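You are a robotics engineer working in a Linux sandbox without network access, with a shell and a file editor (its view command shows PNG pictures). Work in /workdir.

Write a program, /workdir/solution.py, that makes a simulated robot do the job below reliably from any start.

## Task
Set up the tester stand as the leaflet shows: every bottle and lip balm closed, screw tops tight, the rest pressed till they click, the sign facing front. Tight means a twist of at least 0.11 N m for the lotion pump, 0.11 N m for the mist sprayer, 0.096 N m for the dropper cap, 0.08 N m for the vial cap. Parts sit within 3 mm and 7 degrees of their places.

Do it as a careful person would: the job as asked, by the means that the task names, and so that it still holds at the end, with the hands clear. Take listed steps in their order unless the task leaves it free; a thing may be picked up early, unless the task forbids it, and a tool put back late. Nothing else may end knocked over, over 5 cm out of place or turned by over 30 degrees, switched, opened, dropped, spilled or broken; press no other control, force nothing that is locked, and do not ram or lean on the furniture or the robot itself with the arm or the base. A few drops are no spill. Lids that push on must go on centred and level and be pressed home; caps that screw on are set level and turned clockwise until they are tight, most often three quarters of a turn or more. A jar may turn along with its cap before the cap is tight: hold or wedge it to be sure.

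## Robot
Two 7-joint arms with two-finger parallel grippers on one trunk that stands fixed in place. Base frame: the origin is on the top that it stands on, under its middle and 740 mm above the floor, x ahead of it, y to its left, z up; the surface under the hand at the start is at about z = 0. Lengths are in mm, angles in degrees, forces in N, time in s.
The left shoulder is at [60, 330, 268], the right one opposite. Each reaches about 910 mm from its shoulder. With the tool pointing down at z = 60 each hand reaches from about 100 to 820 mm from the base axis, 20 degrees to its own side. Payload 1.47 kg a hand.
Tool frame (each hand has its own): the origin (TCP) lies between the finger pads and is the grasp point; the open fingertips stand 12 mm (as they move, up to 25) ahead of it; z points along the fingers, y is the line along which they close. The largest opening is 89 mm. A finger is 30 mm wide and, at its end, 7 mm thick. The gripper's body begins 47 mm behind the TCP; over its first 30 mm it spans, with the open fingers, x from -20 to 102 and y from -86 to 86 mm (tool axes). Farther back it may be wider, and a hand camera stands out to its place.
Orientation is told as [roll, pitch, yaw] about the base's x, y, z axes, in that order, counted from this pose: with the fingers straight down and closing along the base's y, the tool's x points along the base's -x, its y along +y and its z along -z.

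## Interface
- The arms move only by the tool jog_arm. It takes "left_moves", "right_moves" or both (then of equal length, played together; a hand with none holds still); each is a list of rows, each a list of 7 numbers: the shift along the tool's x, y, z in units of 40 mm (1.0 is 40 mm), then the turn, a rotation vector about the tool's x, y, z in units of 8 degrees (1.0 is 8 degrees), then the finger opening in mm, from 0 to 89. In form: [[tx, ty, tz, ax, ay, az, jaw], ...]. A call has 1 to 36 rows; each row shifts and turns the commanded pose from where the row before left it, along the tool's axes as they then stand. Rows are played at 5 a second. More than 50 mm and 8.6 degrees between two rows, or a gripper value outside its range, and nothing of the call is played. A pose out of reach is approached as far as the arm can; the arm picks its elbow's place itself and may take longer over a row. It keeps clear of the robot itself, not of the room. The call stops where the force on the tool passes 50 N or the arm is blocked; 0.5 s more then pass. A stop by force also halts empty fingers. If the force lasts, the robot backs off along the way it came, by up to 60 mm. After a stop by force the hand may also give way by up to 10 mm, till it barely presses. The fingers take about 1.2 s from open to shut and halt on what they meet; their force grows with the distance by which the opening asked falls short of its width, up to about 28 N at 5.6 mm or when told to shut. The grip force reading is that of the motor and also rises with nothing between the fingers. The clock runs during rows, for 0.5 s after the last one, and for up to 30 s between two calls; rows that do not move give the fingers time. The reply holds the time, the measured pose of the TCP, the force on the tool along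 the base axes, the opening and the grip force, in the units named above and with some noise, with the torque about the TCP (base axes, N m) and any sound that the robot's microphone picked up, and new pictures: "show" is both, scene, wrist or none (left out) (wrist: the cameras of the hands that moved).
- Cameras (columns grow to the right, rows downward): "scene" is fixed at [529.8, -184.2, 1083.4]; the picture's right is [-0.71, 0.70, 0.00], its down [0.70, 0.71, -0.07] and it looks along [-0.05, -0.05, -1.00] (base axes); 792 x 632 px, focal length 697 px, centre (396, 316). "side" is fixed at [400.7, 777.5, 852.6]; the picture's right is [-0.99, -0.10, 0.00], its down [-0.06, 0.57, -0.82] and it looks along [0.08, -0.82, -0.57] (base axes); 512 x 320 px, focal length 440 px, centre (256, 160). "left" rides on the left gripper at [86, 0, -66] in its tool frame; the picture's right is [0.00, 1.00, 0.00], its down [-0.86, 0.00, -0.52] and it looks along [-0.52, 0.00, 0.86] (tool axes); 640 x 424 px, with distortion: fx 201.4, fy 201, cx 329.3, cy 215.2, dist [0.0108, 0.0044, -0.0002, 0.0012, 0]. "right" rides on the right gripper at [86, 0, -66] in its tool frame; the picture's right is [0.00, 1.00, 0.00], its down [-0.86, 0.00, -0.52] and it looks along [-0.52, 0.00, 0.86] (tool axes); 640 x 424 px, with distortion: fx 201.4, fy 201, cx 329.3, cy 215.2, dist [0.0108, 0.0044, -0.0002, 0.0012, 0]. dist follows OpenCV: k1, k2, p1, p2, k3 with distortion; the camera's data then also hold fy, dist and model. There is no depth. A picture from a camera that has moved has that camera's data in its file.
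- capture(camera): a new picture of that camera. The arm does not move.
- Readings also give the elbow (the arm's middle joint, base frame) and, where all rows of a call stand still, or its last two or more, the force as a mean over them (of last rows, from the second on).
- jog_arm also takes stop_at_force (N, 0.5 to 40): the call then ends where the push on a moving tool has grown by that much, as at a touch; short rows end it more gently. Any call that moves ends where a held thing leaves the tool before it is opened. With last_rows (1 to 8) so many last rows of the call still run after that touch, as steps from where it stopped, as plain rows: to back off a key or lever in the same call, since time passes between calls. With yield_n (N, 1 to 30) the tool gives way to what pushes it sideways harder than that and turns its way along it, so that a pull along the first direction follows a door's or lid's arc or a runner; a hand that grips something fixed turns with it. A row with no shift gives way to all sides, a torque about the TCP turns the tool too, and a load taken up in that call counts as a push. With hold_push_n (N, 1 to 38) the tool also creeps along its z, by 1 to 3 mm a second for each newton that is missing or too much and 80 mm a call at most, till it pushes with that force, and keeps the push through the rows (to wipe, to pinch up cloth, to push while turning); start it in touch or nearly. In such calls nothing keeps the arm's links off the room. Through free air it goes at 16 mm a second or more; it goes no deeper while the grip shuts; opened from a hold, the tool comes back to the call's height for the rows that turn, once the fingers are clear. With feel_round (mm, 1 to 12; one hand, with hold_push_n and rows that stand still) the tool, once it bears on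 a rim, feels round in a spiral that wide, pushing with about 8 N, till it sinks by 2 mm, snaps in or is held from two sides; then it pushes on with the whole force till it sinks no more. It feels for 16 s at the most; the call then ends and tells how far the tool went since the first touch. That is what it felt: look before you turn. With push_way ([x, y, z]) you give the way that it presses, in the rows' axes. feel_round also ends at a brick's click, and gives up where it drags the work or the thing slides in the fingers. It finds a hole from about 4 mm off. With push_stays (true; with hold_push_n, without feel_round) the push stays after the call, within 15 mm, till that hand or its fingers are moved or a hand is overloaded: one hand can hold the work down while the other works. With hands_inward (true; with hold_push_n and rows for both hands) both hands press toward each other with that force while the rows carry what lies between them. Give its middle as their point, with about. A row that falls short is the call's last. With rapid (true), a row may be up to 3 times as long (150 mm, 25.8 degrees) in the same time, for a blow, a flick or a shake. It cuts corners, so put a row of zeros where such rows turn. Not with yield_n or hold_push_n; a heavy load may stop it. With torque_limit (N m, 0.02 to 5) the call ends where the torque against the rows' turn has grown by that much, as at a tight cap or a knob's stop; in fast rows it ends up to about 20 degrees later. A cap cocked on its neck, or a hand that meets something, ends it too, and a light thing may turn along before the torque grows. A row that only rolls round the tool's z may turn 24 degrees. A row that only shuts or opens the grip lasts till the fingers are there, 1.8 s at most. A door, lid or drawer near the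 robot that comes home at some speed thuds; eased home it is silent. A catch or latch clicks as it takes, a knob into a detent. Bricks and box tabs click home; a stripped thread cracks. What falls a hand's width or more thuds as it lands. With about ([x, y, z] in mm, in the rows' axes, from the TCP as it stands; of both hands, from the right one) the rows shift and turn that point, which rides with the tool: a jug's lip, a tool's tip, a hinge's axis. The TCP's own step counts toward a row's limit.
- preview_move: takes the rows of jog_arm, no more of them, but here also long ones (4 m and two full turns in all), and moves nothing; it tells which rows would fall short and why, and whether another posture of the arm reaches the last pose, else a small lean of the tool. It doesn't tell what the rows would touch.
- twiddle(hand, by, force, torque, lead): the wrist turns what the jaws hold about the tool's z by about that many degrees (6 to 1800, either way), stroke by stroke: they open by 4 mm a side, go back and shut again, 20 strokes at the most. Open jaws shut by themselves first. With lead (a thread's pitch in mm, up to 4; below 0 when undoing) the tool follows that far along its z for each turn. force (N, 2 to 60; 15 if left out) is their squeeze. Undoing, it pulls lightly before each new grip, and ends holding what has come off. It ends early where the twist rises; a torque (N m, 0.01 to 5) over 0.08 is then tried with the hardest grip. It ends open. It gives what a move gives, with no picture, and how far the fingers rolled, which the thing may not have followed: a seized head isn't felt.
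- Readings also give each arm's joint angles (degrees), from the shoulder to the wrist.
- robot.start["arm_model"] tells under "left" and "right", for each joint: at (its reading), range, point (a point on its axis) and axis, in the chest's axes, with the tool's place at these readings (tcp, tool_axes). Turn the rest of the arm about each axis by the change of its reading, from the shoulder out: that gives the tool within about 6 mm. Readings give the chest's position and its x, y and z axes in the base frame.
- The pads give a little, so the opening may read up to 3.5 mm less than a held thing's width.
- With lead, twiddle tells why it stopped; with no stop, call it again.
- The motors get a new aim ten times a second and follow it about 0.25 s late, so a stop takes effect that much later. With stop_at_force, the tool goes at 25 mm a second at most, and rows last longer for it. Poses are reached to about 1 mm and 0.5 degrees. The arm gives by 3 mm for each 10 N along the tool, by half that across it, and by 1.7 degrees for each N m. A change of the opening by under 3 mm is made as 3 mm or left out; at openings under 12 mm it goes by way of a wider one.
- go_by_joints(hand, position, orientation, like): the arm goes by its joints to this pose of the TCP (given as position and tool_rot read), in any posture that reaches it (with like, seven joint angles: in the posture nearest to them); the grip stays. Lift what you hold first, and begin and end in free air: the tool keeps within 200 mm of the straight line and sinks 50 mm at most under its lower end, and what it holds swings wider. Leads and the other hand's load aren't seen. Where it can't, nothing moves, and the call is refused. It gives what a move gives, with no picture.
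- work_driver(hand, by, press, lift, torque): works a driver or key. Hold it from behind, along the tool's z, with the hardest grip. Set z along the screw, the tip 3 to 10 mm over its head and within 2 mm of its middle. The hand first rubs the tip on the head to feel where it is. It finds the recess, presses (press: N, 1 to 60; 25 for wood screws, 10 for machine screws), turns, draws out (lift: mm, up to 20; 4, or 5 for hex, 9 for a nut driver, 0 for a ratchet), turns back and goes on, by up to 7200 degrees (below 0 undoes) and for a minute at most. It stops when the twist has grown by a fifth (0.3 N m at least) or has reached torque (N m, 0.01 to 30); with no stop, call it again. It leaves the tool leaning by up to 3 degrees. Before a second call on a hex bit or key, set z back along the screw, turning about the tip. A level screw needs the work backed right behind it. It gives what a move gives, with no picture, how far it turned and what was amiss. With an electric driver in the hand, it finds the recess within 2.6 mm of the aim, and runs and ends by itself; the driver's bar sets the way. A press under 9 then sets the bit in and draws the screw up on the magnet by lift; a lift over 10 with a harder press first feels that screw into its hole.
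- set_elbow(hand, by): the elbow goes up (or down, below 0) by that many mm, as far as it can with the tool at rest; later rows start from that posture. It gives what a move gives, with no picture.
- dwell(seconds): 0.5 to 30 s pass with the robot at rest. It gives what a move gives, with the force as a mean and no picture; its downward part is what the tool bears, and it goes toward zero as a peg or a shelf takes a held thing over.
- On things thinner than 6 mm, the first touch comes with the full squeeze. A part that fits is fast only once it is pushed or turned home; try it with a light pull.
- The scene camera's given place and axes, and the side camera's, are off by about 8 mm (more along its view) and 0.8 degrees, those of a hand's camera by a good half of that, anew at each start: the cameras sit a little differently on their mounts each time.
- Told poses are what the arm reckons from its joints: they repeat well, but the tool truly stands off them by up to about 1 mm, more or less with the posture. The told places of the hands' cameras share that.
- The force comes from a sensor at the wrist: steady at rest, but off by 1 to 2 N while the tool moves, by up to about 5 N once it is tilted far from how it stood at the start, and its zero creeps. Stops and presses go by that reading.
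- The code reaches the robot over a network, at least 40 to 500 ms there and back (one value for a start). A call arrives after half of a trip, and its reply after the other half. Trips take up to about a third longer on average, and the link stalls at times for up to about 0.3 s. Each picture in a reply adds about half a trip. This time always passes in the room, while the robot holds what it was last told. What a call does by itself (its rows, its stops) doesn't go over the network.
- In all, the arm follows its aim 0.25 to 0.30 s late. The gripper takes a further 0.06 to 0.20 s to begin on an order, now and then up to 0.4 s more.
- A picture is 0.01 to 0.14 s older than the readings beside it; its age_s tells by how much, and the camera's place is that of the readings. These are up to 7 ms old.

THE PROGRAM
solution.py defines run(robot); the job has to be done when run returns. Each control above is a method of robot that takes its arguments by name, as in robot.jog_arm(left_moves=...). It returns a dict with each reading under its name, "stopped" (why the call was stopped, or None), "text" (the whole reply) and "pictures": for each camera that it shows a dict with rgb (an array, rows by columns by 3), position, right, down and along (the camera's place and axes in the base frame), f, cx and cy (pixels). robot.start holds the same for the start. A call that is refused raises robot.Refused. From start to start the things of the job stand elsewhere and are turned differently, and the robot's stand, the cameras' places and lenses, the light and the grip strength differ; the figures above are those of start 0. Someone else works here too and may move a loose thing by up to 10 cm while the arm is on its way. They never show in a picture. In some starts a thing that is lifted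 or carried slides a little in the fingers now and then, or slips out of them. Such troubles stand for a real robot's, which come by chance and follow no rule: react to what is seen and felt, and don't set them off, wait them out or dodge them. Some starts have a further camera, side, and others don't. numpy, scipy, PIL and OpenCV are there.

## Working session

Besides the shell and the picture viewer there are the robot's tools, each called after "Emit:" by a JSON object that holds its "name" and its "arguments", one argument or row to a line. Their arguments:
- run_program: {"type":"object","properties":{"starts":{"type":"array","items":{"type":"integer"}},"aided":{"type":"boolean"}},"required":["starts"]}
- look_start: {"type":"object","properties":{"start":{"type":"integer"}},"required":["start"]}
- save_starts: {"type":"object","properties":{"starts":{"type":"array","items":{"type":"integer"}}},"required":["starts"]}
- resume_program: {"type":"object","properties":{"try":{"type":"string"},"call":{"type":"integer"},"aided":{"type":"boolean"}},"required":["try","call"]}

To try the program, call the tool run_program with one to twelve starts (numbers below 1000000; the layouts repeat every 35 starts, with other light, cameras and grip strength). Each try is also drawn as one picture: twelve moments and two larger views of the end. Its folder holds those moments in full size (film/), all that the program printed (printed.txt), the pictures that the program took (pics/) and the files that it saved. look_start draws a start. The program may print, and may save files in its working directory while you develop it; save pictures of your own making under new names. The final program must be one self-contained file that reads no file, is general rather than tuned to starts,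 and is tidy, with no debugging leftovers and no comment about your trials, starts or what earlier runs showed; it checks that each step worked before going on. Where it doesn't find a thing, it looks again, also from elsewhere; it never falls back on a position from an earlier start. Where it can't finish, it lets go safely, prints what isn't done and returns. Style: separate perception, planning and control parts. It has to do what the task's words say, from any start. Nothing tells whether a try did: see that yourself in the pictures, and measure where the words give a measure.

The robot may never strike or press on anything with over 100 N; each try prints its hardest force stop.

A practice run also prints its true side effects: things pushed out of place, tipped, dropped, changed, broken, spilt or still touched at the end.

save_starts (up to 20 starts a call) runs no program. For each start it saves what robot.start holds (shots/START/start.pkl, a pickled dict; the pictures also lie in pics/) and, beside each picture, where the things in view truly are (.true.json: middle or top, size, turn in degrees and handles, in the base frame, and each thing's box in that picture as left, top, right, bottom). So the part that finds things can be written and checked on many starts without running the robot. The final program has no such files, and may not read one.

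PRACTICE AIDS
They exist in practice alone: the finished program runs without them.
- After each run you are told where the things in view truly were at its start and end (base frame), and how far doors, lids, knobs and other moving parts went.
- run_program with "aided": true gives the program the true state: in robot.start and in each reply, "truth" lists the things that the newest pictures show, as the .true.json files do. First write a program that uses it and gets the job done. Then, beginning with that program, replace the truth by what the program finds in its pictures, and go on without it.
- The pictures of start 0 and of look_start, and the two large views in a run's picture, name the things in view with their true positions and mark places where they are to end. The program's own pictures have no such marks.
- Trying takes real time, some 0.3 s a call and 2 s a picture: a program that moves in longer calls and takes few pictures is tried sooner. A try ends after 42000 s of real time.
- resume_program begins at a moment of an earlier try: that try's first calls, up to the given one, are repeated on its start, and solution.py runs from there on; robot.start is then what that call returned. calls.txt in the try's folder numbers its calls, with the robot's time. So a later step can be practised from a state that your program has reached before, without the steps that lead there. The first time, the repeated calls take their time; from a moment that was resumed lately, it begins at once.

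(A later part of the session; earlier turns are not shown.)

View /workdir/pics/m0.png

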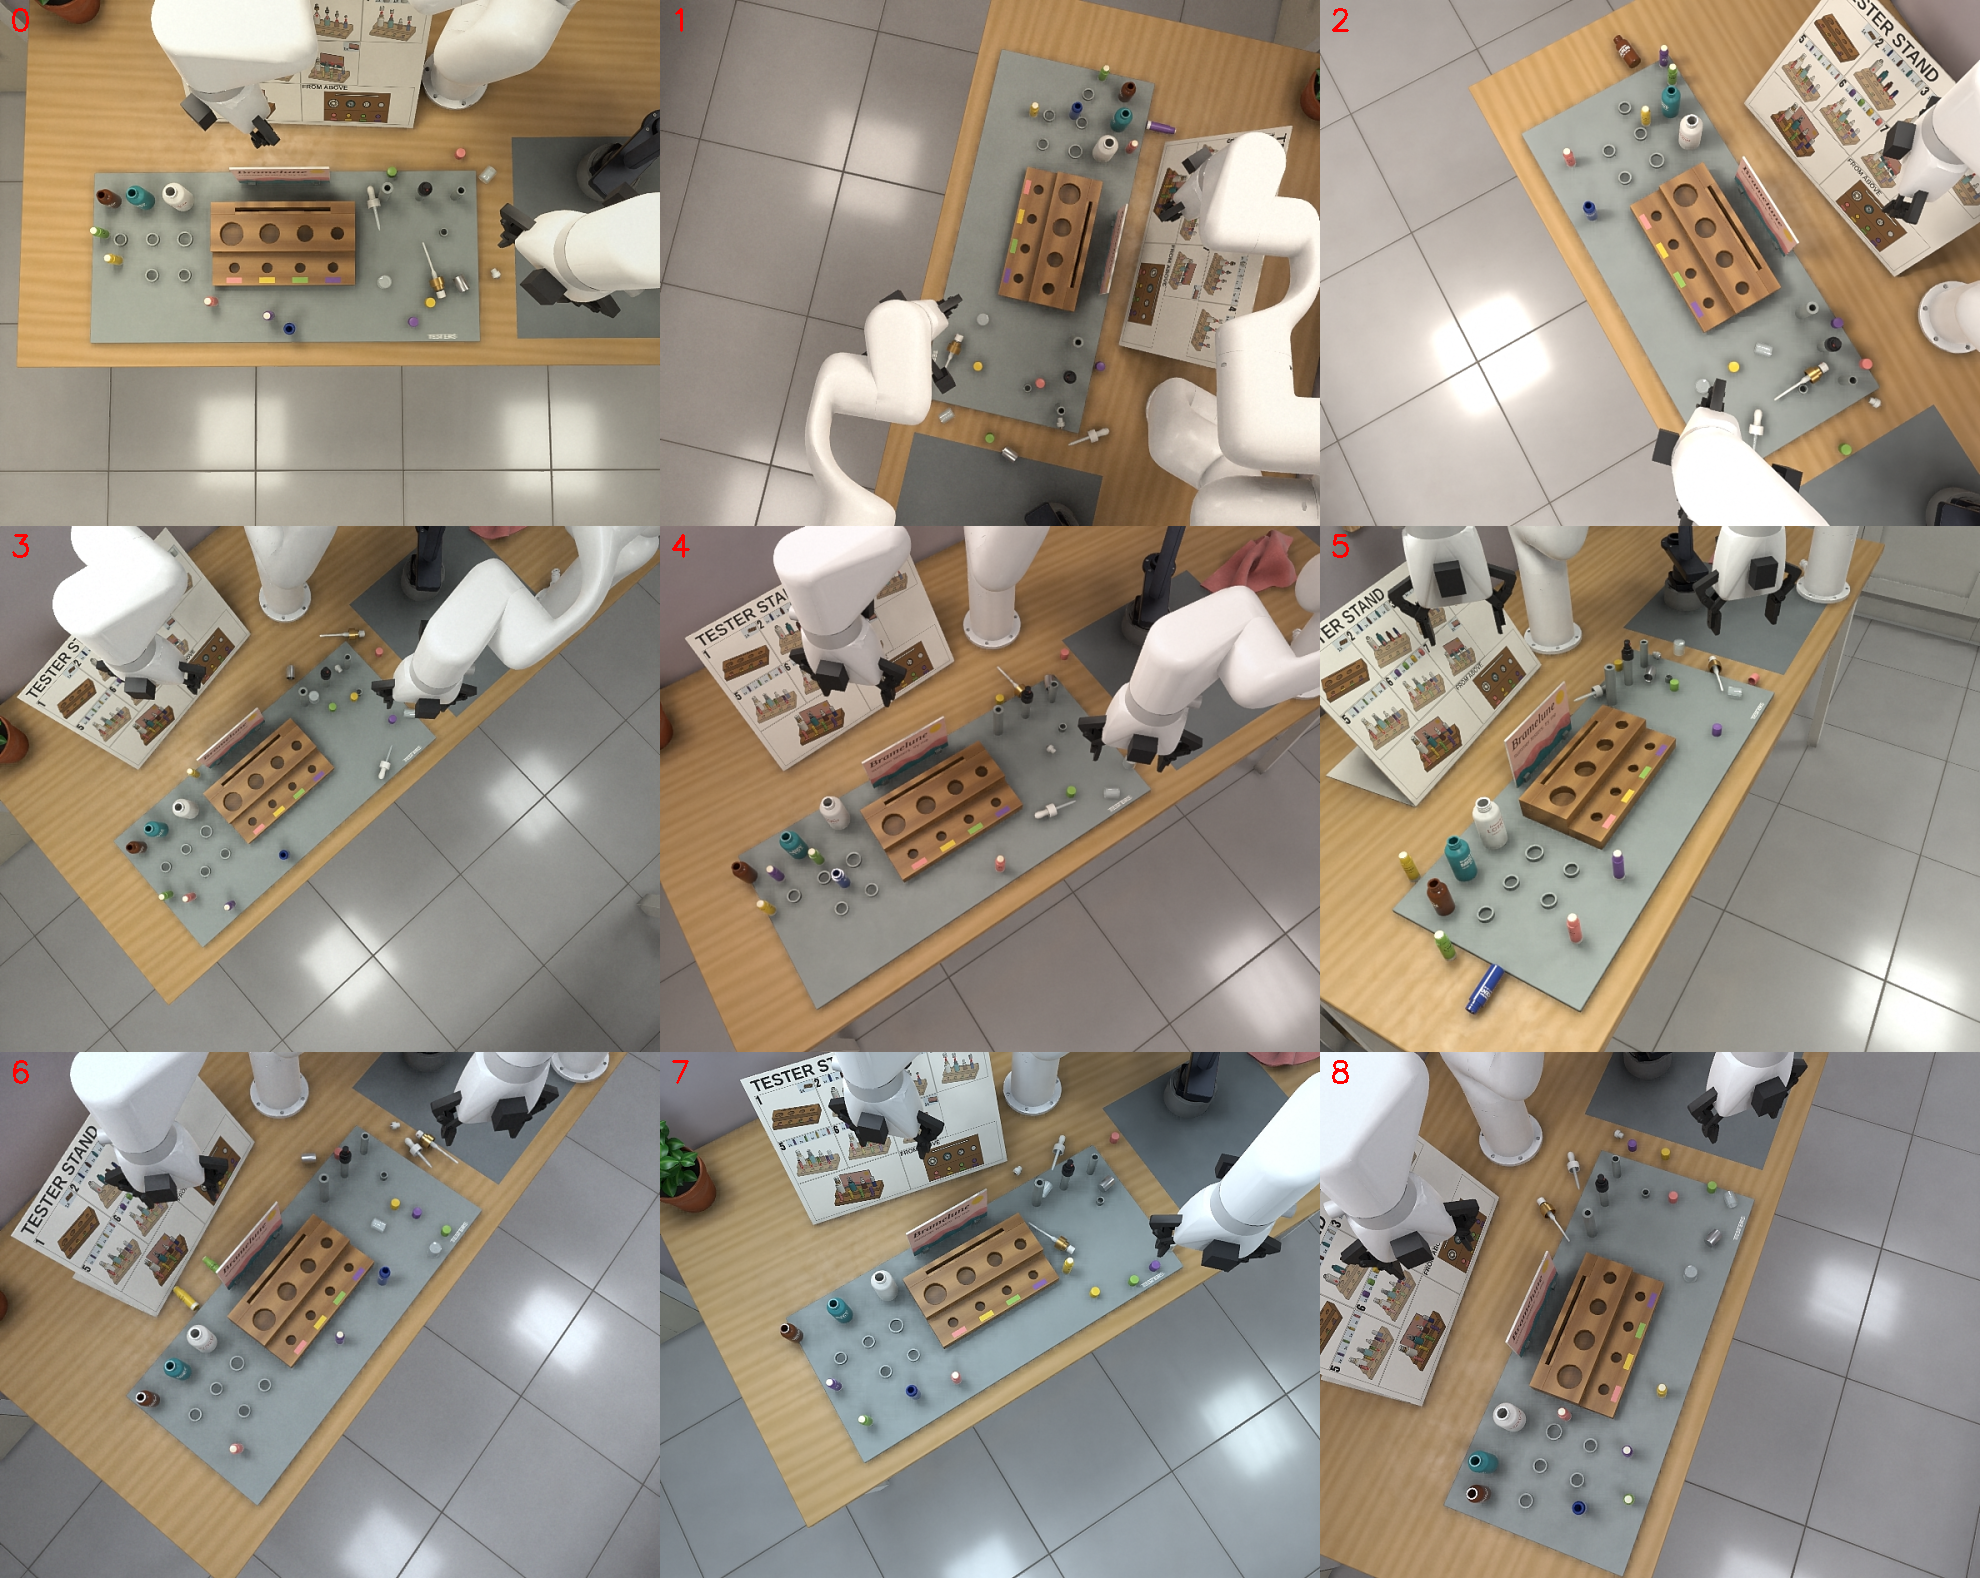

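View /workdir/pics/m1.png

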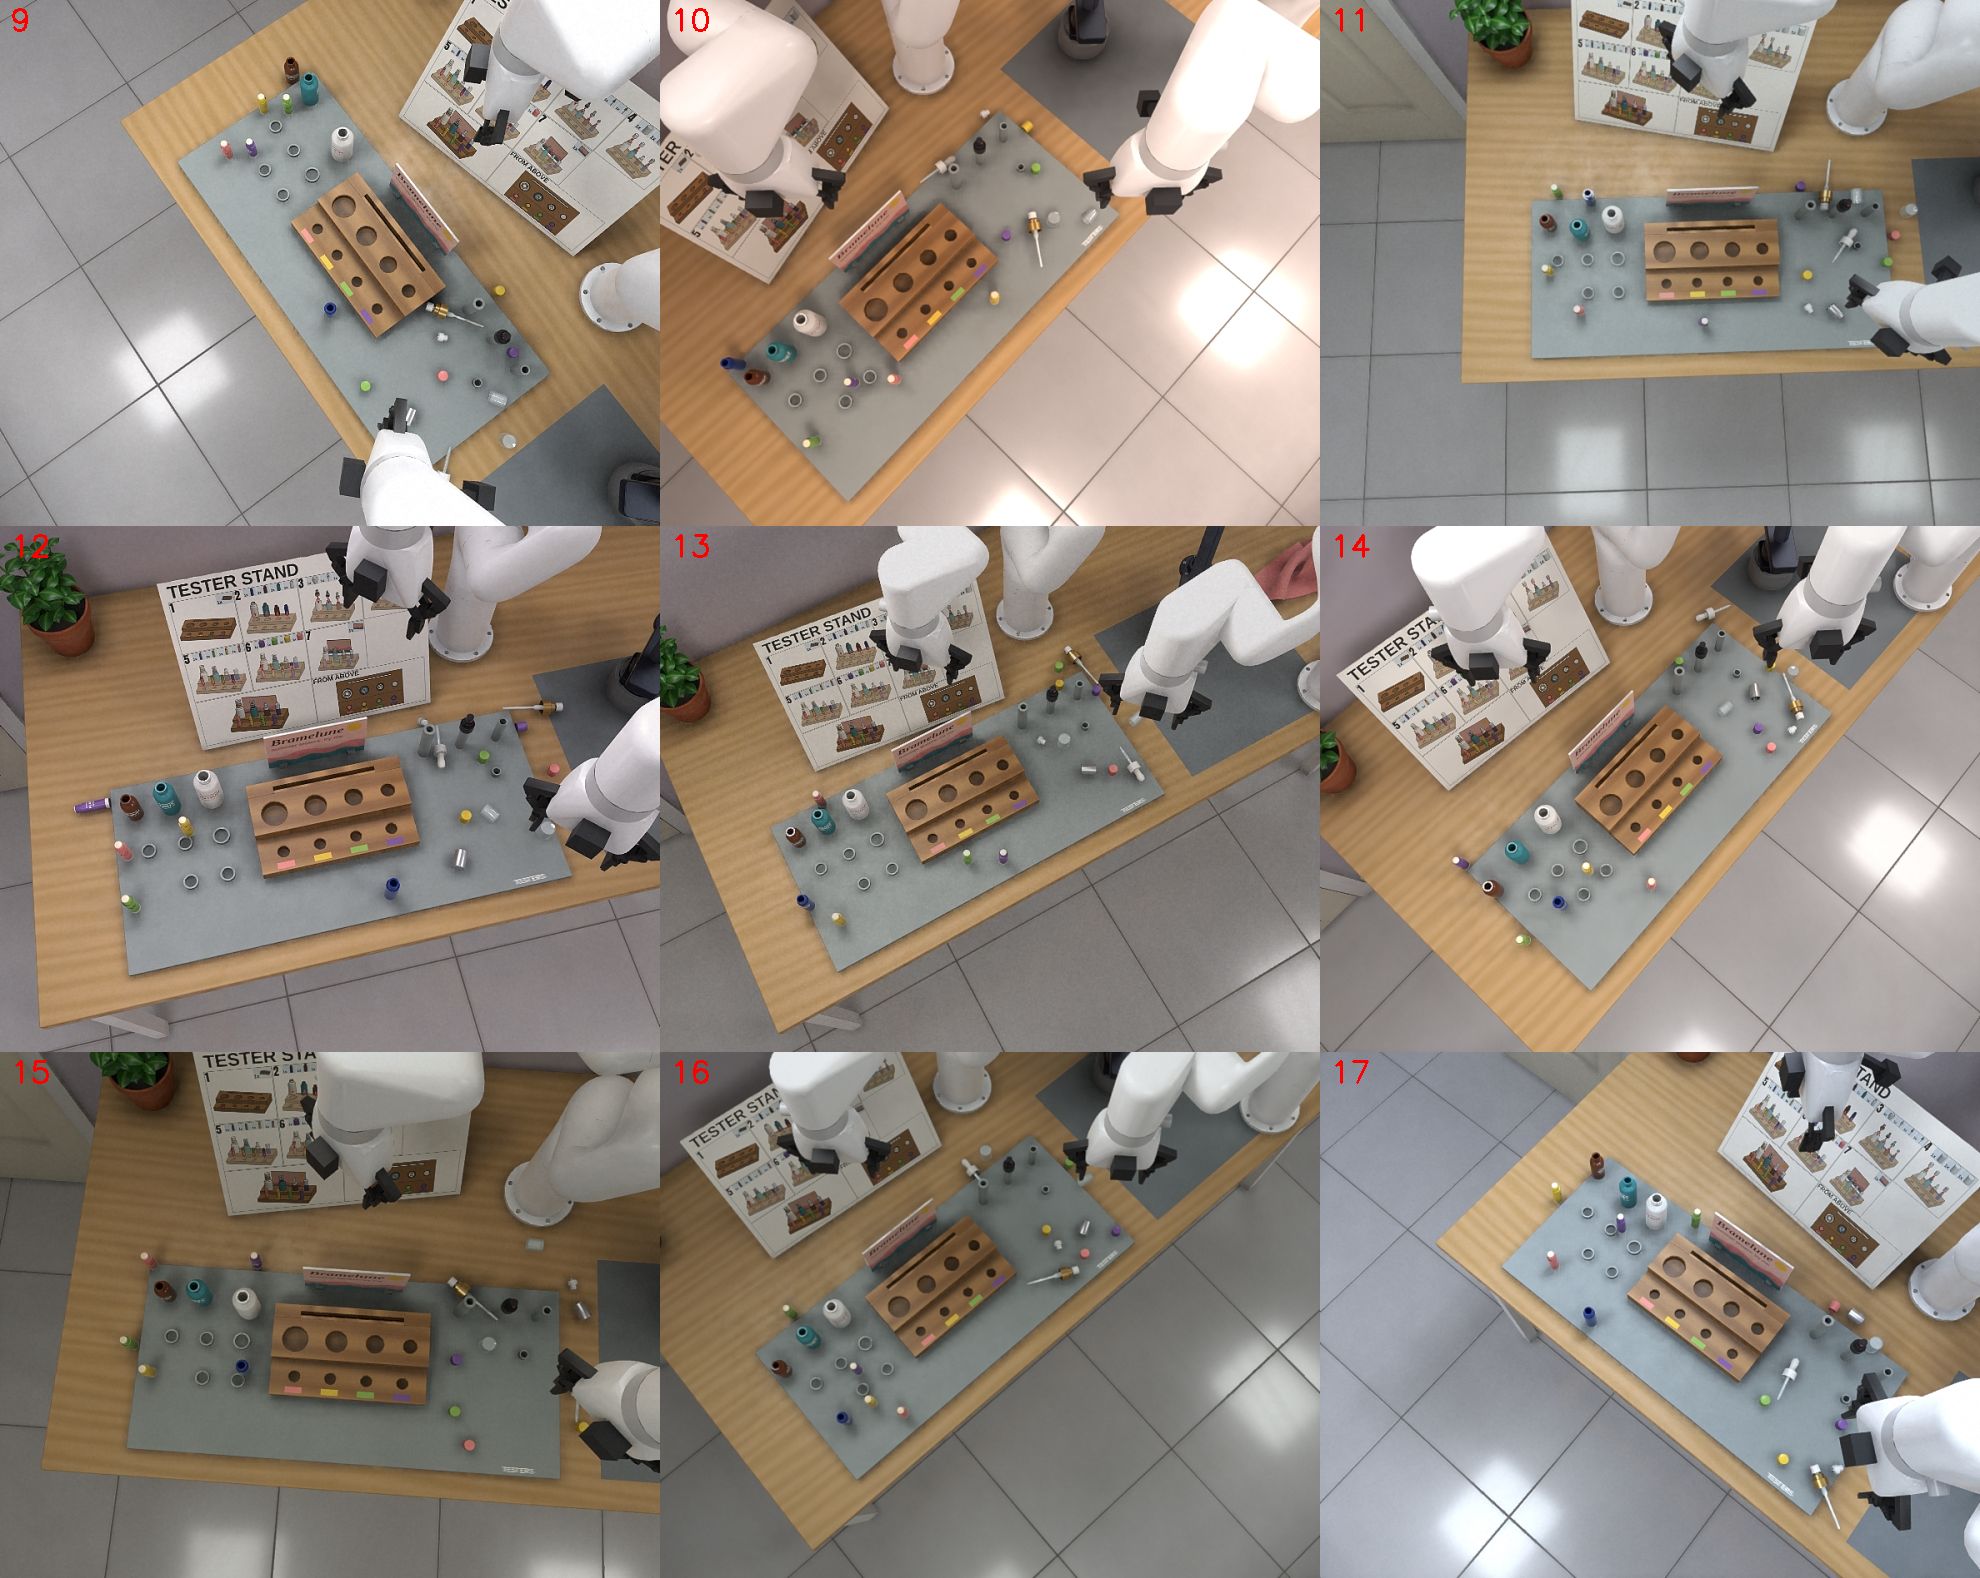

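```bash
cd /workdir; cat > stat.py <<'E'
import json,glob,numpy as np,collections
st=collections.defaultdict(list)
for s in range(35):
    th={}
    for c in ['scene','left','right','side']:
        for t in json.load(open(f'shots/{s}/pics/000_{c}.true.json'))['things']:
            th[(t['name'],tuple(t['centre']))]=t
    sg=[t for t in th.values() if t['name']=='header sign'][0]
    a=np.radians(sg['yaw']); ux=np.array([np.cos(a),np.sin(a)]); uy=np.array([-np.sin(a),np.cos(a)])
    line=f"{s}: sign {sg['centre']} {sg['yaw']} n={len(th)} lying:"
    for t in th.values():
        d=np.array(t['centre'][:2])-sg['centre'][:2]
        st[t['name']].append((s,round(d@ux),round(d@uy),t['centre'][2],t['tilt'],t['yaw'],t['size'],t['centre']))
        if t['tilt']>5 and t['name'] not in ('lotion pump','dropper cap','roller insert','vial cap','slim clear cover'): line+=f" {t['name']}({t['tilt']})"
    print(line)
for k,v in st.items():
    u=np.array([x[1:5] for x in v]); c=np.array([x[7] for x in v])
    print(k,len(v),'size',set(tuple(x[6]) for x in v),'u',u[:,0].min(),u[:,0].max(),'v',u[:,1].min(),u[:,1].max(),'z',sorted(set(u[:,2])),'tilt',collections.Counter(u[:,3].tolist()), 'x',c[:,0].min(),c[:,0].max(),'y',c[:,1].min(),c[:,1].max())
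E
mv stat.py statx.py; python3 statx.py | sed 's/np.float64//g'
```

```text
0: sign [432.0, -417.0, 63.0] 135.0 n=16 lying:
1: sign [396.0, -382.0, 63.0] 135.0 n=16 lying: lip balm tube(90)
2: sign [432.0, -417.0, 63.0] 135.0 n=16 lying: serum bottle(90)
3: sign [432.0, -417.0, 63.0] 135.0 n=16 lying:
4: sign [431.0, -417.0, 63.0] 135.0 n=16 lying:
5: sign [431.0, -417.0, 63.0] 135.0 n=16 lying: scent vial(90)
6: sign [431.0, -417.0, 63.0] 135.0 n=16 lying: lip balm tube(90) lip balm tube(90)
7: sign [431.0, -417.0, 63.0] 135.0 n=16 lying:
8: sign [432.0, -417.0, 63.0] 135.0 n=16 lying:
9: sign [432.0, -417.0, 63.0] 135.0 n=16 lying:
10: sign [432.0, -417.0, 63.0] 135.0 n=16 lying:
11: sign [432.0, -417.0, 63.0] 135.0 n=16 lying:
12: sign [432.0, -417.0, 63.0] 135.0 n=16 lying: lip balm tube(90)
13: sign [432.0, -417.0, 63.0] 135.0 n=16 lying:
14: sign [396.0, -382.0, 63.0] 135.0 n=16 lying:
15: sign [432.0, -417.0, 63.0] 135.0 n=16 lying:
16: sign [432.0, -417.0, 63.0] 135.0 n=16 lying:
17: sign [432.0, -417.0, 63.0] 135.0 n=16 lying:
18: sign [432.0, -417.0, 63.0] 135.0 n=16 lying: serum bottle(90) lip balm tube(90)
19: sign [432.0, -417.0, 63.0] 135.0 n=16 lying: serum bottle(90) lip balm tube(90)
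20: sign [432.0, -417.0, 63.0] 135.0 n=16 lying: serum bottle(90) wide clear cover(90)
21: sign [431.0, -417.0, 63.0] 135.0 n=16 lying: lip balm tube(90)
22: sign [432.0, -417.0, 63.0] 135.0 n=16 lying: lip balm tube(90)
23: sign [432.0, -417.0, 63.0] 135.0 n=16 lying: lip balm tube(90)
24: sign [432.0, -417.0, 63.0] 135.0 n=16 lying:
25: sign [396.0, -382.0, 63.0] 135.0 n=16 lying: serum bottle(90) lip balm tube(90)
26: sign [432.0, -417.0, 63.0] 135.0 n=16 lying: scent vial(90) lip balm tube(90)
27: sign [432.0, -417.0, 63.0] 135.0 n=16 lying: serum bottle(90)
28: sign [432.0, -417.0, 63.0] 135.0 n=16 lying:
29: sign [432.0, -417.0, 63.0] 135.0 n=16 lying: wide clear cover(90)
30: sign [431.0, -417.0, 63.0] 135.0 n=16 lying: serum bottle(90)
31: sign [396.0, -382.0, 63.0] 135.0 n=16 lying:
32: sign [432.0, -417.0, 63.0] 135.0 n=16 lying: scent vial(90)
33: sign [432.0, -417.0, 63.0] 135.0 n=16 lying:
34: sign [432.0, -417.0, 63.0] 135.0 n=16 lying:
lotion bottle 35 size {(40.0, 40.0, 90.0)} u -209.0 -165.0 v -54.0 -18.0 z [(53.0)] tilt Counter({0.0: 35}) x 555.0 601.0 y -543.0 -481.0
mist bottle 35 size {(34.0, 34.0, 80.0)} u -315.0 -240.0 v -53.0 -18.0 z [(48.0)] tilt Counter({0.0: 35}) x 605.0 670.0 y -627.0 -541.0
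serum bottle 35 size {(28.0, 28.0, 64.0)} u -413.0 -310.0 v -49.0 -3.0 z [(14.0), (32.0), (40.0)] tilt Counter({0.0: 28, 90.0: 7}) x 647.0 756.0 y -707.0 -583.0
scent vial 35 size {(21.0, 21.0, 64.0)} u -395.0 114.0 v -274.0 64.0 z [(10.0), (40.0)] tilt Counter({0.0: 32, 90.0: 3}) x 506.0 834.0 y -662.0 -175.0
lip balm tube 140 size {(17.0, 17.0, 60.0)} u -392.0 154.0 v -273.0 56.0 z [(8.0), (9.0), (30.0), (38.0)] tilt Counter({0.0: 129, 90.0: 11}) x 442.0 824.0 y -706.0 -177.0
header sign 35 size {(170.0, 4.0, 110.0)} u 0.0 0.0 v 0.0 0.0 z [(63.0)] tilt Counter({0.0: 35}) x 396.0 432.0 y -417.0 -382.0
lotion pump 35 size {(27.0, 27.0, 107.0)} u 164.0 415.0 v -262.0 78.0 z [(12.0), (13.0), (14.0), (22.0)] tilt Counter({90.0: 33, 87.0: 1, 79.0: 1}) x 97.0 480.0 y -338.0 21.0
wide clear cover 35 size {(25.0, 25.0, 27.0)} u 165.0 413.0 v -274.0 47.0 z [(12.0), (14.0), (22.0)] tilt Counter({0.0: 32, 90.0: 2, 2.0: 1}) x 158.0 480.0 y -303.0 65.0
mist sprayer 35 size {(24.0, 24.0, 97.0)} u 252.0 252.0 v -30.0 -29.0 z [(60.0)] tilt Counter({0.0: 35}) x 239.0 274.0 y -218.0 -182.0
slim clear cover 35 size {(22.0, 22.0, 27.0)} u 175.0 414.0 v -266.0 101.0 z [(11.0), (14.0), (18.0), (19.0)] tilt Counter({90.0: 32, 109.0: 1, 89.0: 1, 180.0: 1}) x 130.0 419.0 y -317.0 59.0
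dropper cap 35 size {(23.0, 23.0, 84.0)} u 168.0 411.0 v -264.0 63.0 z [(11.0), (12.0), (19.0), (20.0)] tilt Counter({90.0: 34, 83.0: 1}) x 106.0 470.0 y -301.0 16.0
roller insert 35 size {(15.0, 15.0, 21.0)} u 176.0 414.0 v -262.0 50.0 z [(7.0), (8.0), (9.0), (15.0), (16.0)] tilt Counter({90.0: 33, 131.0: 1, 71.0: 1}) x 136.0 492.0 y -321.0 18.0
vial cap 35 size {(21.0, 21.0, 29.0)} u 170.0 429.0 v -274.0 81.0 z [(11.0), (15.0), (19.0)] tilt Counter({90.0: 33, 109.0: 2}) x 83.0 476.0 y -304.0 54.0
```

```bash
cd /workdir; cat > solution.py <<'E'
import numpy as np, os, sys, pickle, time
from scipy.spatial.transform import Rotation as Rot
R0=np.diag([-1.,1,-1])
def rpy2R(r): return Rot.from_euler('xyz',r,degrees=True).as_matrix()@R0
def R2rpy(R): return Rot.from_matrix(R@R0).as_euler('xyz',degrees=True)
def run(robot):
    print(os.getcwd(), os.listdir('.'), sys.version, os.path.exists('/workdir/shots'))
    print([a for a in dir(robot) if not a.startswith('_')])
    st={'r':robot.start}
    if 'truth' in robot.start: print(robot.start['truth'])
    def move(h,p,R,jaw=89,show='wrist'):
        r=st['r']; p0=np.array(r[h+'_position']); Ra=rpy2R(r[h+'_tool_rot'])
        rv=Rot.from_matrix(Ra.T@R).as_rotvec()
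        n=int(max(np.linalg.norm(p-p0)/45,np.degrees(np.linalg.norm(rv))/8,1))+1
        rows=[];Rc=Ra
        for i in range(n):
            rows.append(list(Rc.T@(p-p0)/n/40)+list(np.degrees(rv)/n/8)+[jaw]); Rc=Rc@Rot.from_rotvec(rv/n).as_matrix()
        r=robot.jog_arm(**{h+'_moves':rows},show=show); st['r']=r
        print(h,p,R2rpy(R).round(1),'->',r[h+'_position'],r[h+'_tool_rot'],r[h+'_joint angles'],r['stopped'])
        return r
    r=move('right',np.array([440,-470,300.]),rpy2R([0,0,-135]))
    print(r['text'])
    r=move('right',np.array([400,-520,230.]),rpy2R([0,0,-135]))
    r=move('right',np.array([390,-510,200.]),rpy2R([0,-15,-135]))
    r=move('right',np.array([430,-570,200.]),rpy2R([0,-15,-135]))
    r=move('right',np.array([340,-470,200.]),rpy2R([0,-15,-135]))
    r=move('right',np.array([500,-340,200.]),rpy2R([0,0,-135]))
    r=move('right',np.array([540,-300,110.]),rpy2R([0,0,-135]))
    r=move('right',np.array([540,-300,200.]),rpy2R([0,0,-135]))
    r=move('right',np.array([650,-500,170.]),rpy2R([0,0,-135]))
    r=move('left',np.array([330,-150,170.]),rpy2R([0,0,-90]))
    r=move('left',np.array([330,-100,100.]),rpy2R([0,0,-90]),show='both')
    print(robot.preview_move(left_moves=[[-20,-10,0,0,0,0,89]]))
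E
```

```text
(no output)
```

Emit:
{"name": "run_program", "arguments": {
  "starts": [0],
  "aided": true
}}

```text
start 0: the program ran to its end; ended at 11 s after 12 calls; force stops 0; side effects: none; picture: runs/003_start0/film.png
truly, at the start (base frame, mm): lotion bottle middle [591.0, -527.0, 53.0], turned 135.0 degrees; mist bottle middle [640.0, -576.0, 48.0], turned 135.0 degrees; serum bottle middle [683.0, -618.0, 40.0], turned 135.0 degrees; scent vial middle [615.0, -215.0, 40.0], turned 170.0 degrees; lip balm tube middle [682.0, -350.0, 38.0], turned 8.0 degrees; lip balm tube middle [753.0, -531.0, 38.0], turned -63.0 degrees; lip balm tube middle [737.0, -584.0, 38.0], turned -96.0 degrees; lip balm tube middle [627.0, -259.0, 38.0], turned -117.0 degrees; header sign middle [432.0, -417.0, 63.0], turned 135.0 degrees; lotion pump middle [358.0, -106.0, 22.0], turned -116.0 degrees; wide clear cover middle [436.0, -153.0, 22.0], turned 108.0 degrees; mist sprayer middle [274.0, -218.0, 60.0], turned 135.0 degrees; slim clear cover middle [156.0, -156.0, 11.0], turned -116.0 degrees; dropper cap middle [350.0, -261.0, 20.0], turned -123.0 degrees; roller insert middle [279.0, -16.0, 8.0], turned -61.0 degrees; vial cap middle [339.0, -51.0, 19.0], turned 75.0 degrees
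truly, at the end (base frame, mm): lotion bottle middle [591.0, -527.0, 53.0], turned 135.0 degrees; mist bottle middle [640.0, -576.0, 48.0], turned 135.0 degrees; serum bottle middle [683.0, -618.0, 40.0], turned 135.0 degrees; scent vial middle [615.0, -215.0, 40.0], turned 170.0 degrees; lip balm tube middle [682.0, -350.0, 38.0], turned 8.0 degrees; lip balm tube middle [753.0, -531.0, 38.0], turned -63.0 degrees; lip balm tube middle [737.0, -584.0, 38.0], turned -96.0 degrees; lip balm tube middle [627.0, -259.0, 38.0], turned -117.0 degrees; header sign middle [432.0, -417.0, 63.0], turned 135.0 degrees; lotion pump middle [358.0, -106.0, 22.0], turned -116.0 degrees; wide clear cover middle [436.0, -153.0, 22.0], turned 108.0 degrees; mist sprayer middle [274.0, -218.0, 60.0], turned 135.0 degrees; slim clear cover middle [156.0, -156.0, 11.0], turned -116.0 degrees; dropper cap middle [350.0, -261.0, 20.0], turned -123.0 degrees; roller insert middle [279.0, -16.0, 8.0], turned -61.0 degrees; vial cap middle [339.0, -51.0, 19.0], turned 75.0 degrees
m and 0.0 degrees; no clear posture reaches the last pose from here)', 'left hand would fall short': 'row 1 (row 1: the arm would meet the other arm; short by 891.0 mm and 0.0 degrees; no clear posture reaches the last pose from here)', 'truth': [{'name': 'lotion bottle', 'centre': [591.0, -527.0, 53.0], 'size': [40.0, 40.0, 90.0], 'yaw': 135.0, 'tilt': 0, 'foot_top_z': [8.0, 98.0]}, {'name': 'mist bottle', 'centre': [640.0, -576.0, 48.0], 'size': [34.0, 34.0, 80.0], 'yaw': 135.0, 'tilt': 0, 'foot_top_z': [8.0, 88.0]}, {'name': 'serum bottle', 'centre': [683.0, -618.0, 40.0], 'size': [28.0, 28.0, 64.0], 'yaw': 135.0, 'tilt': 0, 'foot_top_z': [8.0, 72.0]}, {'name': 'scent vial', 'centre': [615.0, -215.0, 40.0], 'size':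 [21.0, 21.0, 64.0], 'yaw': 170.0, 'tilt': 0, 'foot_top_z': [8.0, 72.0]}, {'name': 'lip balm tube', 'centre': [682.0, -350.0, 38.0], 'size': [17.0, 17.0, 60.0], 'yaw': 8.0, 'tilt': 0, 'foot_top_z': [8.0, 68.0]}, {'name': 'lip balm tube', 'centre': [753.0, -531.0, 38.0], 'size': [17.0, 17.0, 60.0], 'yaw': -63.0, 'tilt': 0, 'foot_top_z': [8.0, 68.0]}, {'name': 'lip balm tube', 'centre': [737.0, -584.0, 38.0], 'size': [17.0, 17.0, 60.0], 'yaw': -96.0, 'tilt': 0, 'foot_top_z': [8.0, 68.0]}, {'name': 'lip balm tube', 'centre': [627.0, -259.0, 38.0], 'size': [17.0, 17.0, 60.0], 'yaw': -117.0, 'tilt': 0, 'foot_top_z': [8.0, 68.0]}, {'name': 'header sign', 'centre': [432.0, -417.0, 63.0], 'size': [170.0, 4.0, 110.0], 'yaw': 135.0, 'tilt': 0, 'foot_top_z': [8.0, 118.0]}, {'name': 'lotion pump', 'centre': [358.0, -106.0, 22.0], 'size': [27.0, 27.0, 107.0], 'yaw': -116.0, 'tilt': 90, 'foot_top_z': [8.0, 35.0]}, {'name': 'wide clear cover', 'centre': [436.0, -153.0, 22.0], 'size': [25.0, 25.0, 27.0], 'yaw': 108.0, 'tilt': 0, 'foot_top_z': [8.0, 35.0]}, {'name': 'mist sprayer', 'centre': [274.0, -218.0, 60.0], 'size': [24.0, 24.0, 97.0], 'yaw': 135.0, 'tilt': 0, 'foot_top_z': [11.0, 108.0]}, {'name': 'slim clear cover', 'centre': [156.0, -156.0, 11.0], 'size': [22.0, 22.0, 27.0], 'yaw': -116.0, 'tilt': 90, 'foot_top_z': [0.0, 22.0]}, {'name': 'dropper cap', 'centre': [350.0, -261.0, 20.0], 'size': [23.0, 23.0, 84.0], 'yaw': -123.0, 'tilt': 90, 'foot_top_z': [8.0, 31.0]}, {'name': 'roller insert', 'centre': [279.0, -16.0, 8.0], 'size': [15.0, 15.0, 21.0], 'yaw': -61.0, 'tilt': 90, 'foot_top_z': [0.0, 15.0]}, {'name': 'vial cap', 'centre': [339.0, -51.0, 19.0], 'size': [21.0, 21.0, 29.0], 'yaw': 75.0, 'tilt': 90, 'foot_top_z': [8.0, 29.0]}], 'pictures': {}}
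```

```bash
cd /workdir; ls -R runs/003_start0; cut -c1-700 runs/003_start0/printed.txt | grep -v "^\[{'name"; cat runs/003_start0/calls.txt | cut -c1-200
```

```text
runs/003_start0:
calls.txt
film
film.png
pics
printed.txt
solution.py

runs/003_start0/film:
00_0s.png
01_0s.png
02_5s.png
03_5s.png
04_5s.png
05_10s.png
06_10s.png
07_11s.png
08_11s.png
09_11s.png
10_11s.png
11_11s.png

runs/003_start0/pics:
000_left.json
000_left.png
000_right.json
000_right.png
000_scene.json
000_scene.png
000_side.json
000_side.png
001_right.json
001_right.png
002_right.json
002_right.png
003_right.json
003_right.png
004_right.json
004_right.png
006_right.json
006_right.png
007_right.json
007_right.png
008_right.json
008_right.png
009_right.json
009_right.png
010_right.json
010_right.png
011_left.json
011_left.png
013_left.json
013_left.png
013_scene.json
013_scene.png
/workdir/runs/003_start0 ['.link', 'solution.py', 'printed.txt', 'pics'] 3.13.15 (main, Aug  5 2026, 12:25:43) [GCC 15.3.0] True
['Refused', 'start']
right [ 440. -470.  300.] [   0.    0. -135.] -> [437.8, -470.4, 296.5] [-0.2, -0.2, -62.6] [-119.8, -66.1, 58.6, 115.7, 53.6, 104.5, 175.5] None
t: 2.4
left_position: [317.3, -43.2, 366.2]
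left_tool_rot: [0.0, 0.1, 0.0]
left_contact_force: [0.1, -0.1, 0.0]
left_moment: [0.01, 0.01, 0.0]
left_grip_width: 88.9
left_grip_force: 0.0
left_joint angles: [51.0, -4.4, 4.1, 99.2, 0.4, 85.3, -124.9]
left_elbow: [76.1, 305.2, 564.0]
right_position: [437.8, -470.4, 296.5]
right_tool_rot: [-0.2, -0.2, -62.6]
right_contact_force: [0.0, -0.2, -0.2]
right_moment: [0.03, 0.01, 0.0]
right_grip_width: 88.9
right_grip_force: 0.1
right_joint angles: [-119.8, -66.1, 58.6, 115.7, 53.6, 104.5, 175.5]
right_elbow: [225.9, -129.0, 412.1]
right hand out of reach, approached as far as the arm can: row 9 (row 9: the arm would meet the other arm; short by 0.0 mm and 8.0 degrees)
right joints allow a turn about the tool's z of: [0.0, -360.0]
chest position: [-0.0, 0.0, 268.0]
chest axes: [[1.0, 0.0001, 0.0], [-0.0001, 1.0, 0.0], [0.0, 0.0, 1.0]]
right [ 400. -520.  230.] [   0.    0. -135.] -> [437.7, -470.2, 296.8] [-0.2, -0.2, -62.5] [-119.7, -66.0, 58.6, 115.7, 53.5, 104.5, 175.4] None
right [ 390. -510.  200.] [  -0.  -15. -135.] -> [437.6, -470.2, 296.8] [-0.2, -0.2, -62.5] [-119.7, -66.0, 58.6, 115.7, 53.5, 104.5, 175.4] None
right [ 430. -570.  200.] [  -0.  -15. -135.] -> [437.6, -470.2, 296.8] [-0.2, -0.2, -62.5] [-119.7, -66.0, 58.6, 115.7, 53.5, 104.5, 175.4] None
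right [ 340. -470.  200.] [  -0.  -15. -135.] -> [437.6, -470.2, 296.8] [-0.2, -0.2, -62.5] [-119.7, -66.0, 58.6, 115.7, 53.5, 104.5, 175.4] None
right [ 500. -340.  200.] [   0.    0. -135.] -> [437.6, -470.2, 296.8] [-0.2, -0.2, -62.5] [-119.7, -66.0, 58.6, 115.7, 53.5, 104.5, 175.4] None
right [ 540. -300.  110.] [   0.    0. -135.] -> [437.6, -470.2, 296.8] [-0.2, -0.2, -62.5] [-119.7, -66.0, 58.6, 115.7, 53.5, 104.5, 175.4] None
right [ 540. -300.  200.] [   0.    0. -135.] -> [437.6, -470.2, 296.8] [-0.2, -0.2, -62.5] [-119.7, -66.0, 58.6, 115.7, 53.5, 104.5, 175.4] None
right [ 650. -500.  170.] [   0.    0. -135.] -> [437.6, -470.2, 296.8] [-0.2, -0.2, -62.5] [-119.7, -66.0, 58.6, 115.7, 53.5, 104.5, 175.4] None
left [ 330. -150.  170.] [  0.   0. -90.] -> [317.7, -46.5, 360.9] [-0.1, 0.1, -2.4] [51.2, -4.0, 4.2, 99.6, 0.4, 84.4, -127.1] None
left [ 330. -100.  100.] [  0.   0. -90.] -> [317.7, -46.3, 361.0] [-0.1, 0.1, -2.4] [51.2, -4.1, 4.2, 99.7, 0.4, 84.4, -127.1] None
{'stopped': None, 'text': 'left hand would fall short: row 1 (row 1: the arm would meet the other arm; short by 891.0 mm and 0.0 degrees; no clear posture reaches the last pose from here)', 'left hand would fall short': 'row 1 (row 1: the arm would meet the other arm; short by 891.0 mm and 0.0 degrees; no clear posture reaches the last pose from here)', 'truth': [{'name': 'lotion bottle', 'centre': [591.0, -527.0, 53.0], 'size': [40.0, 40.0, 90.0], 'yaw': 135.0, 'tilt': 0, 'foot_top_z': [8.0, 98.0]}, {'name': 'mist bottle', 'centre': [640.0, -576.0, 48.0], 'size': [34.0, 34.0, 80.0], 'yaw': 135.0, 'tilt': 0, 'foot_top_z': [8.0, 88.0]}, {'name': 'serum bottle', 'centre': [683.0, -618.0, 40.0]
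1 2.4 s jog_arm
2 3.3 s jog_arm
3 4.2 s jog_arm
4 5.0 s jog_arm
5 5.9 s jog_arm
6 6.8 s jog_arm
7 7.7 s jog_arm
8 8.6 s jog_arm
9 9.4 s jog_arm
10 10.3 s jog_arm
11 11.1 s jog_arm
12 11.3 s preview_move
```

View /workdir/runs/003_start0/film.png

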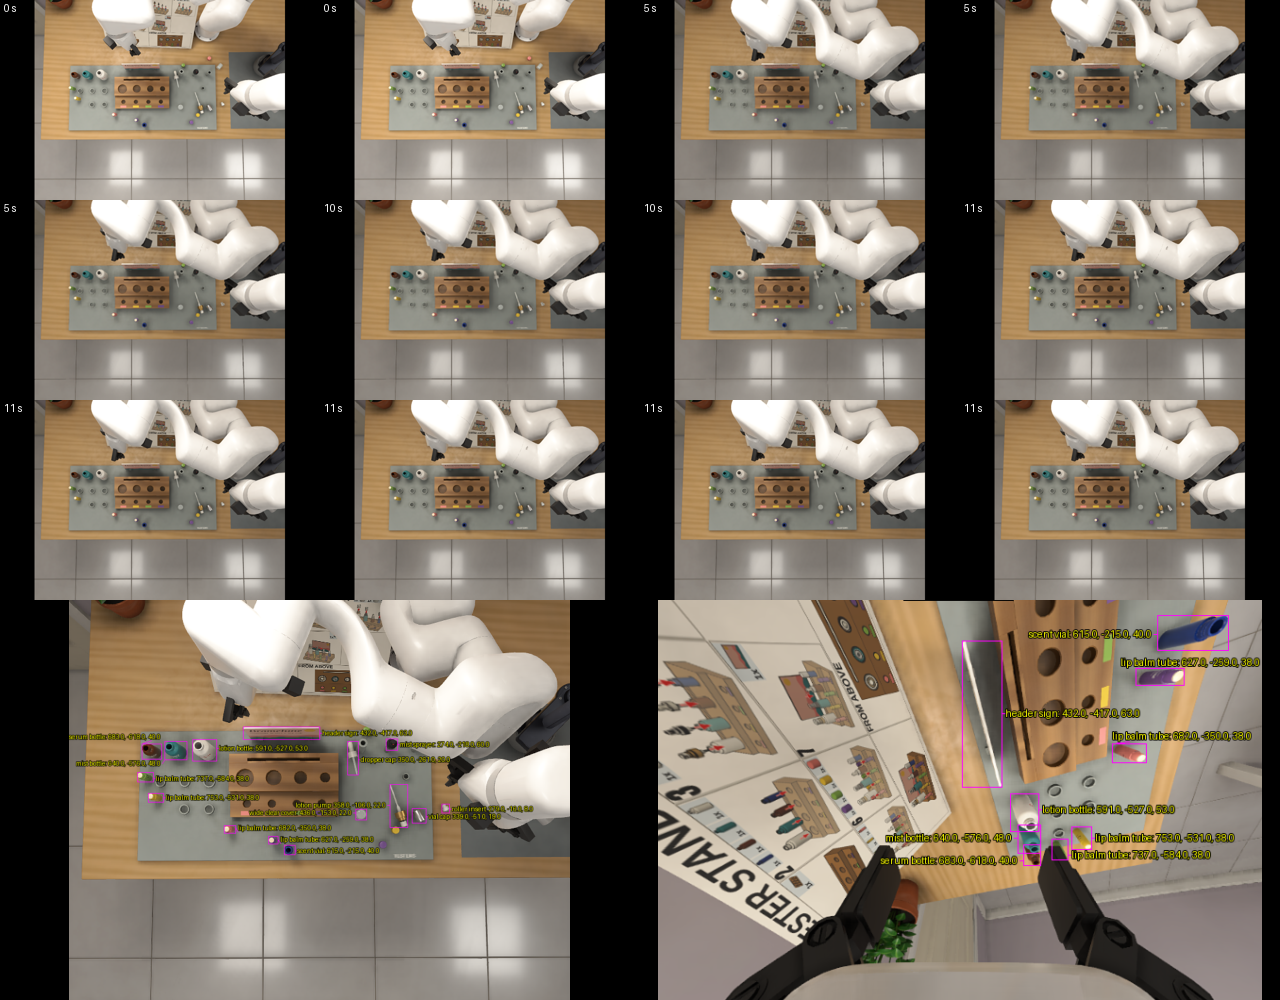

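```bash
mkdir -p /workdir/dev; cd /workdir; cat > dev/zero.py <<'E'
import pickle,numpy as np
from scipy.spatial.transform import Rotation as Rot
np.set_printoptions(precision=2,suppress=True,linewidth=200)
for s in (0,5,17):
  d=pickle.load(open(f'shots/{s}/start.pkl','rb'))
  for h in ('left','right'):
    m=d['arm_model'][h]; R=np.eye(3);t=np.zeros(3);P=[];A=[]
    for p,a,q in zip(m['point'],m['axis'],m['at']):
        p=R@p+t;a=R@a;a/=np.linalg.norm(a);P.append(p);A.append(a)
        Q=Rot.from_rotvec(-a*np.radians(q)).as_matrix(); R=Q@R; t=Q@(t-p)+p
    print(s,h,np.array(P).round(1).tolist(),np.array(A).round(2).tolist(),R@m['tcp']+t,(np.array(m['tool_axes'])@R.T).round(2).tolist())
  print(d['text'].split('chest position')[1])
E
python3 dev/zero.py
```

```text
0 left [[60.0, 330.0, 0.0], [60.0, 330.0, 0.0], [60.0, 330.0, 293.1], [112.4, 330.0, 293.0], [34.9, 330.1, 635.6], [34.9, 330.1, 635.6], [-41.0, 330.0, 732.5]] [[0.0, 0.0, -1.0], [0.0, 1.0, 0.0], [-0.0, -0.0, -1.0], [-0.0, 1.0, 0.0], [0.0, 0.0, -1.0], [-0.0, 1.0, 0.0], [0.0, 0.0, -1.0]] [-41.03 329.95 882.32] [[-1.0, -0.0, -0.0], [0.0, -1.0, -0.0], [-0.0, -0.0, 1.0]]
0 right [[60.0, -330.0, 0.0], [60.0, -330.0, 0.0], [60.0, -330.0, 293.1], [112.5, -330.0, 293.0], [35.0, -330.0, 635.4], [35.0, -330.0, 635.4], [-41.0, -330.0, 732.5]] [[0.0, 0.0, 1.0], [0.0, 1.0, 0.0], [-0.0, -0.0, 1.0], [-0.0, 1.0, 0.0], [-0.0, -0.0, 1.0], [0.0, 1.0, 0.0], [0.0, -0.0, 1.0]] [ -40.93 -329.93  882.3 ] [[-1.0, 0.0, 0.0], [-0.0, -1.0, -0.0], [0.0, -0.0, 1.0]]
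: [-0.0, 0.0, 268.0]
chest axes: [[1.0, 0.0004, 0.0], [-0.0004, 1.0, 0.0], [0.0, 0.0, 1.0]]
5 left [[60.0, 330.0, 0.0], [60.0, 330.0, 0.0], [60.0, 330.0, 293.1], [112.5, 330.0, 293.0], [35.0, 330.0, 635.5], [35.0, 330.0, 635.5], [-41.0, 329.9, 732.5]] [[0.0, 0.0, -1.0], [-0.0, 1.0, 0.0], [-0.0, -0.0, -1.0], [-0.0, 1.0, 0.0], [-0.0, 0.0, -1.0], [-0.0, 1.0, 0.0], [-0.0, 0.0, -1.0]] [-40.94 329.95 882.26] [[-1.0, -0.0, 0.0], [0.0, -1.0, -0.0], [0.0, -0.0, 1.0]]
5 right [[60.0, -330.0, 0.0], [60.0, -330.0, 0.0], [60.1, -330.0, 293.0], [112.6, -330.0, 293.0], [35.1, -330.0, 635.5], [35.1, -330.0, 635.5], [-40.9, -330.0, 732.5]] [[0.0, 0.0, 1.0], [0.0, 1.0, 0.0], [-0.0, -0.0, 1.0], [0.0, 1.0, 0.0], [0.0, -0.0, 1.0], [0.0, 1.0, 0.0], [-0.0, -0.0, 1.0]] [ -40.94 -329.96  882.34] [[-1.0, 0.0, -0.0], [-0.0, -1.0, -0.0], [-0.0, -0.0, 1.0]]
: [-0.1, -0.0, 267.9]
chest axes: [[1.0, 0.0, 0.0], [0.0, 1.0, 0.0], [0.0, 0.0, 1.0]]
17 left [[60.0, 330.0, 0.0], [60.0, 330.0, 0.0], [60.0, 330.0, 293.0], [112.5, 330.0, 293.0], [35.0, 330.0, 635.4], [35.0, 330.0, 635.4], [-41.1, 330.1, 732.4]] [[0.0, 0.0, -1.0], [0.0, 1.0, 0.0], [-0.0, 0.0, -1.0], [0.0, 1.0, 0.0], [0.0, -0.0, -1.0], [0.0, 1.0, -0.0], [0.0, -0.0, -1.0]] [-41.19 330.01 882.22] [[-1.0, 0.0, -0.0], [-0.0, -1.0, 0.0], [-0.0, 0.0, 1.0]]
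17 right [[60.0, -330.0, 0.0], [60.0, -330.0, 0.0], [60.0, -330.0, 293.0], [112.6, -330.0, 293.0], [35.1, -330.0, 635.5], [35.1, -330.0, 635.5], [-40.8, -330.0, 732.6]] [[0.0, 0.0, 1.0], [-0.0, 1.0, 0.0], [0.0, 0.0, 1.0], [-0.0, 1.0, 0.0], [0.0, 0.0, 1.0], [0.0, 1.0, 0.0], [0.0, -0.0, 1.0]] [ -40.77 -329.94  882.39] [[-1.0, -0.0, 0.0], [0.0, -1.0, -0.0], [0.0, -0.0, 1.0]]
: [-0.1, -0.0, 268.0]
chest axes: [[1.0, 0.0004, 0.0], [-0.0004, 1.0, 0.0], [0.0, 0.0, 1.0]]
```

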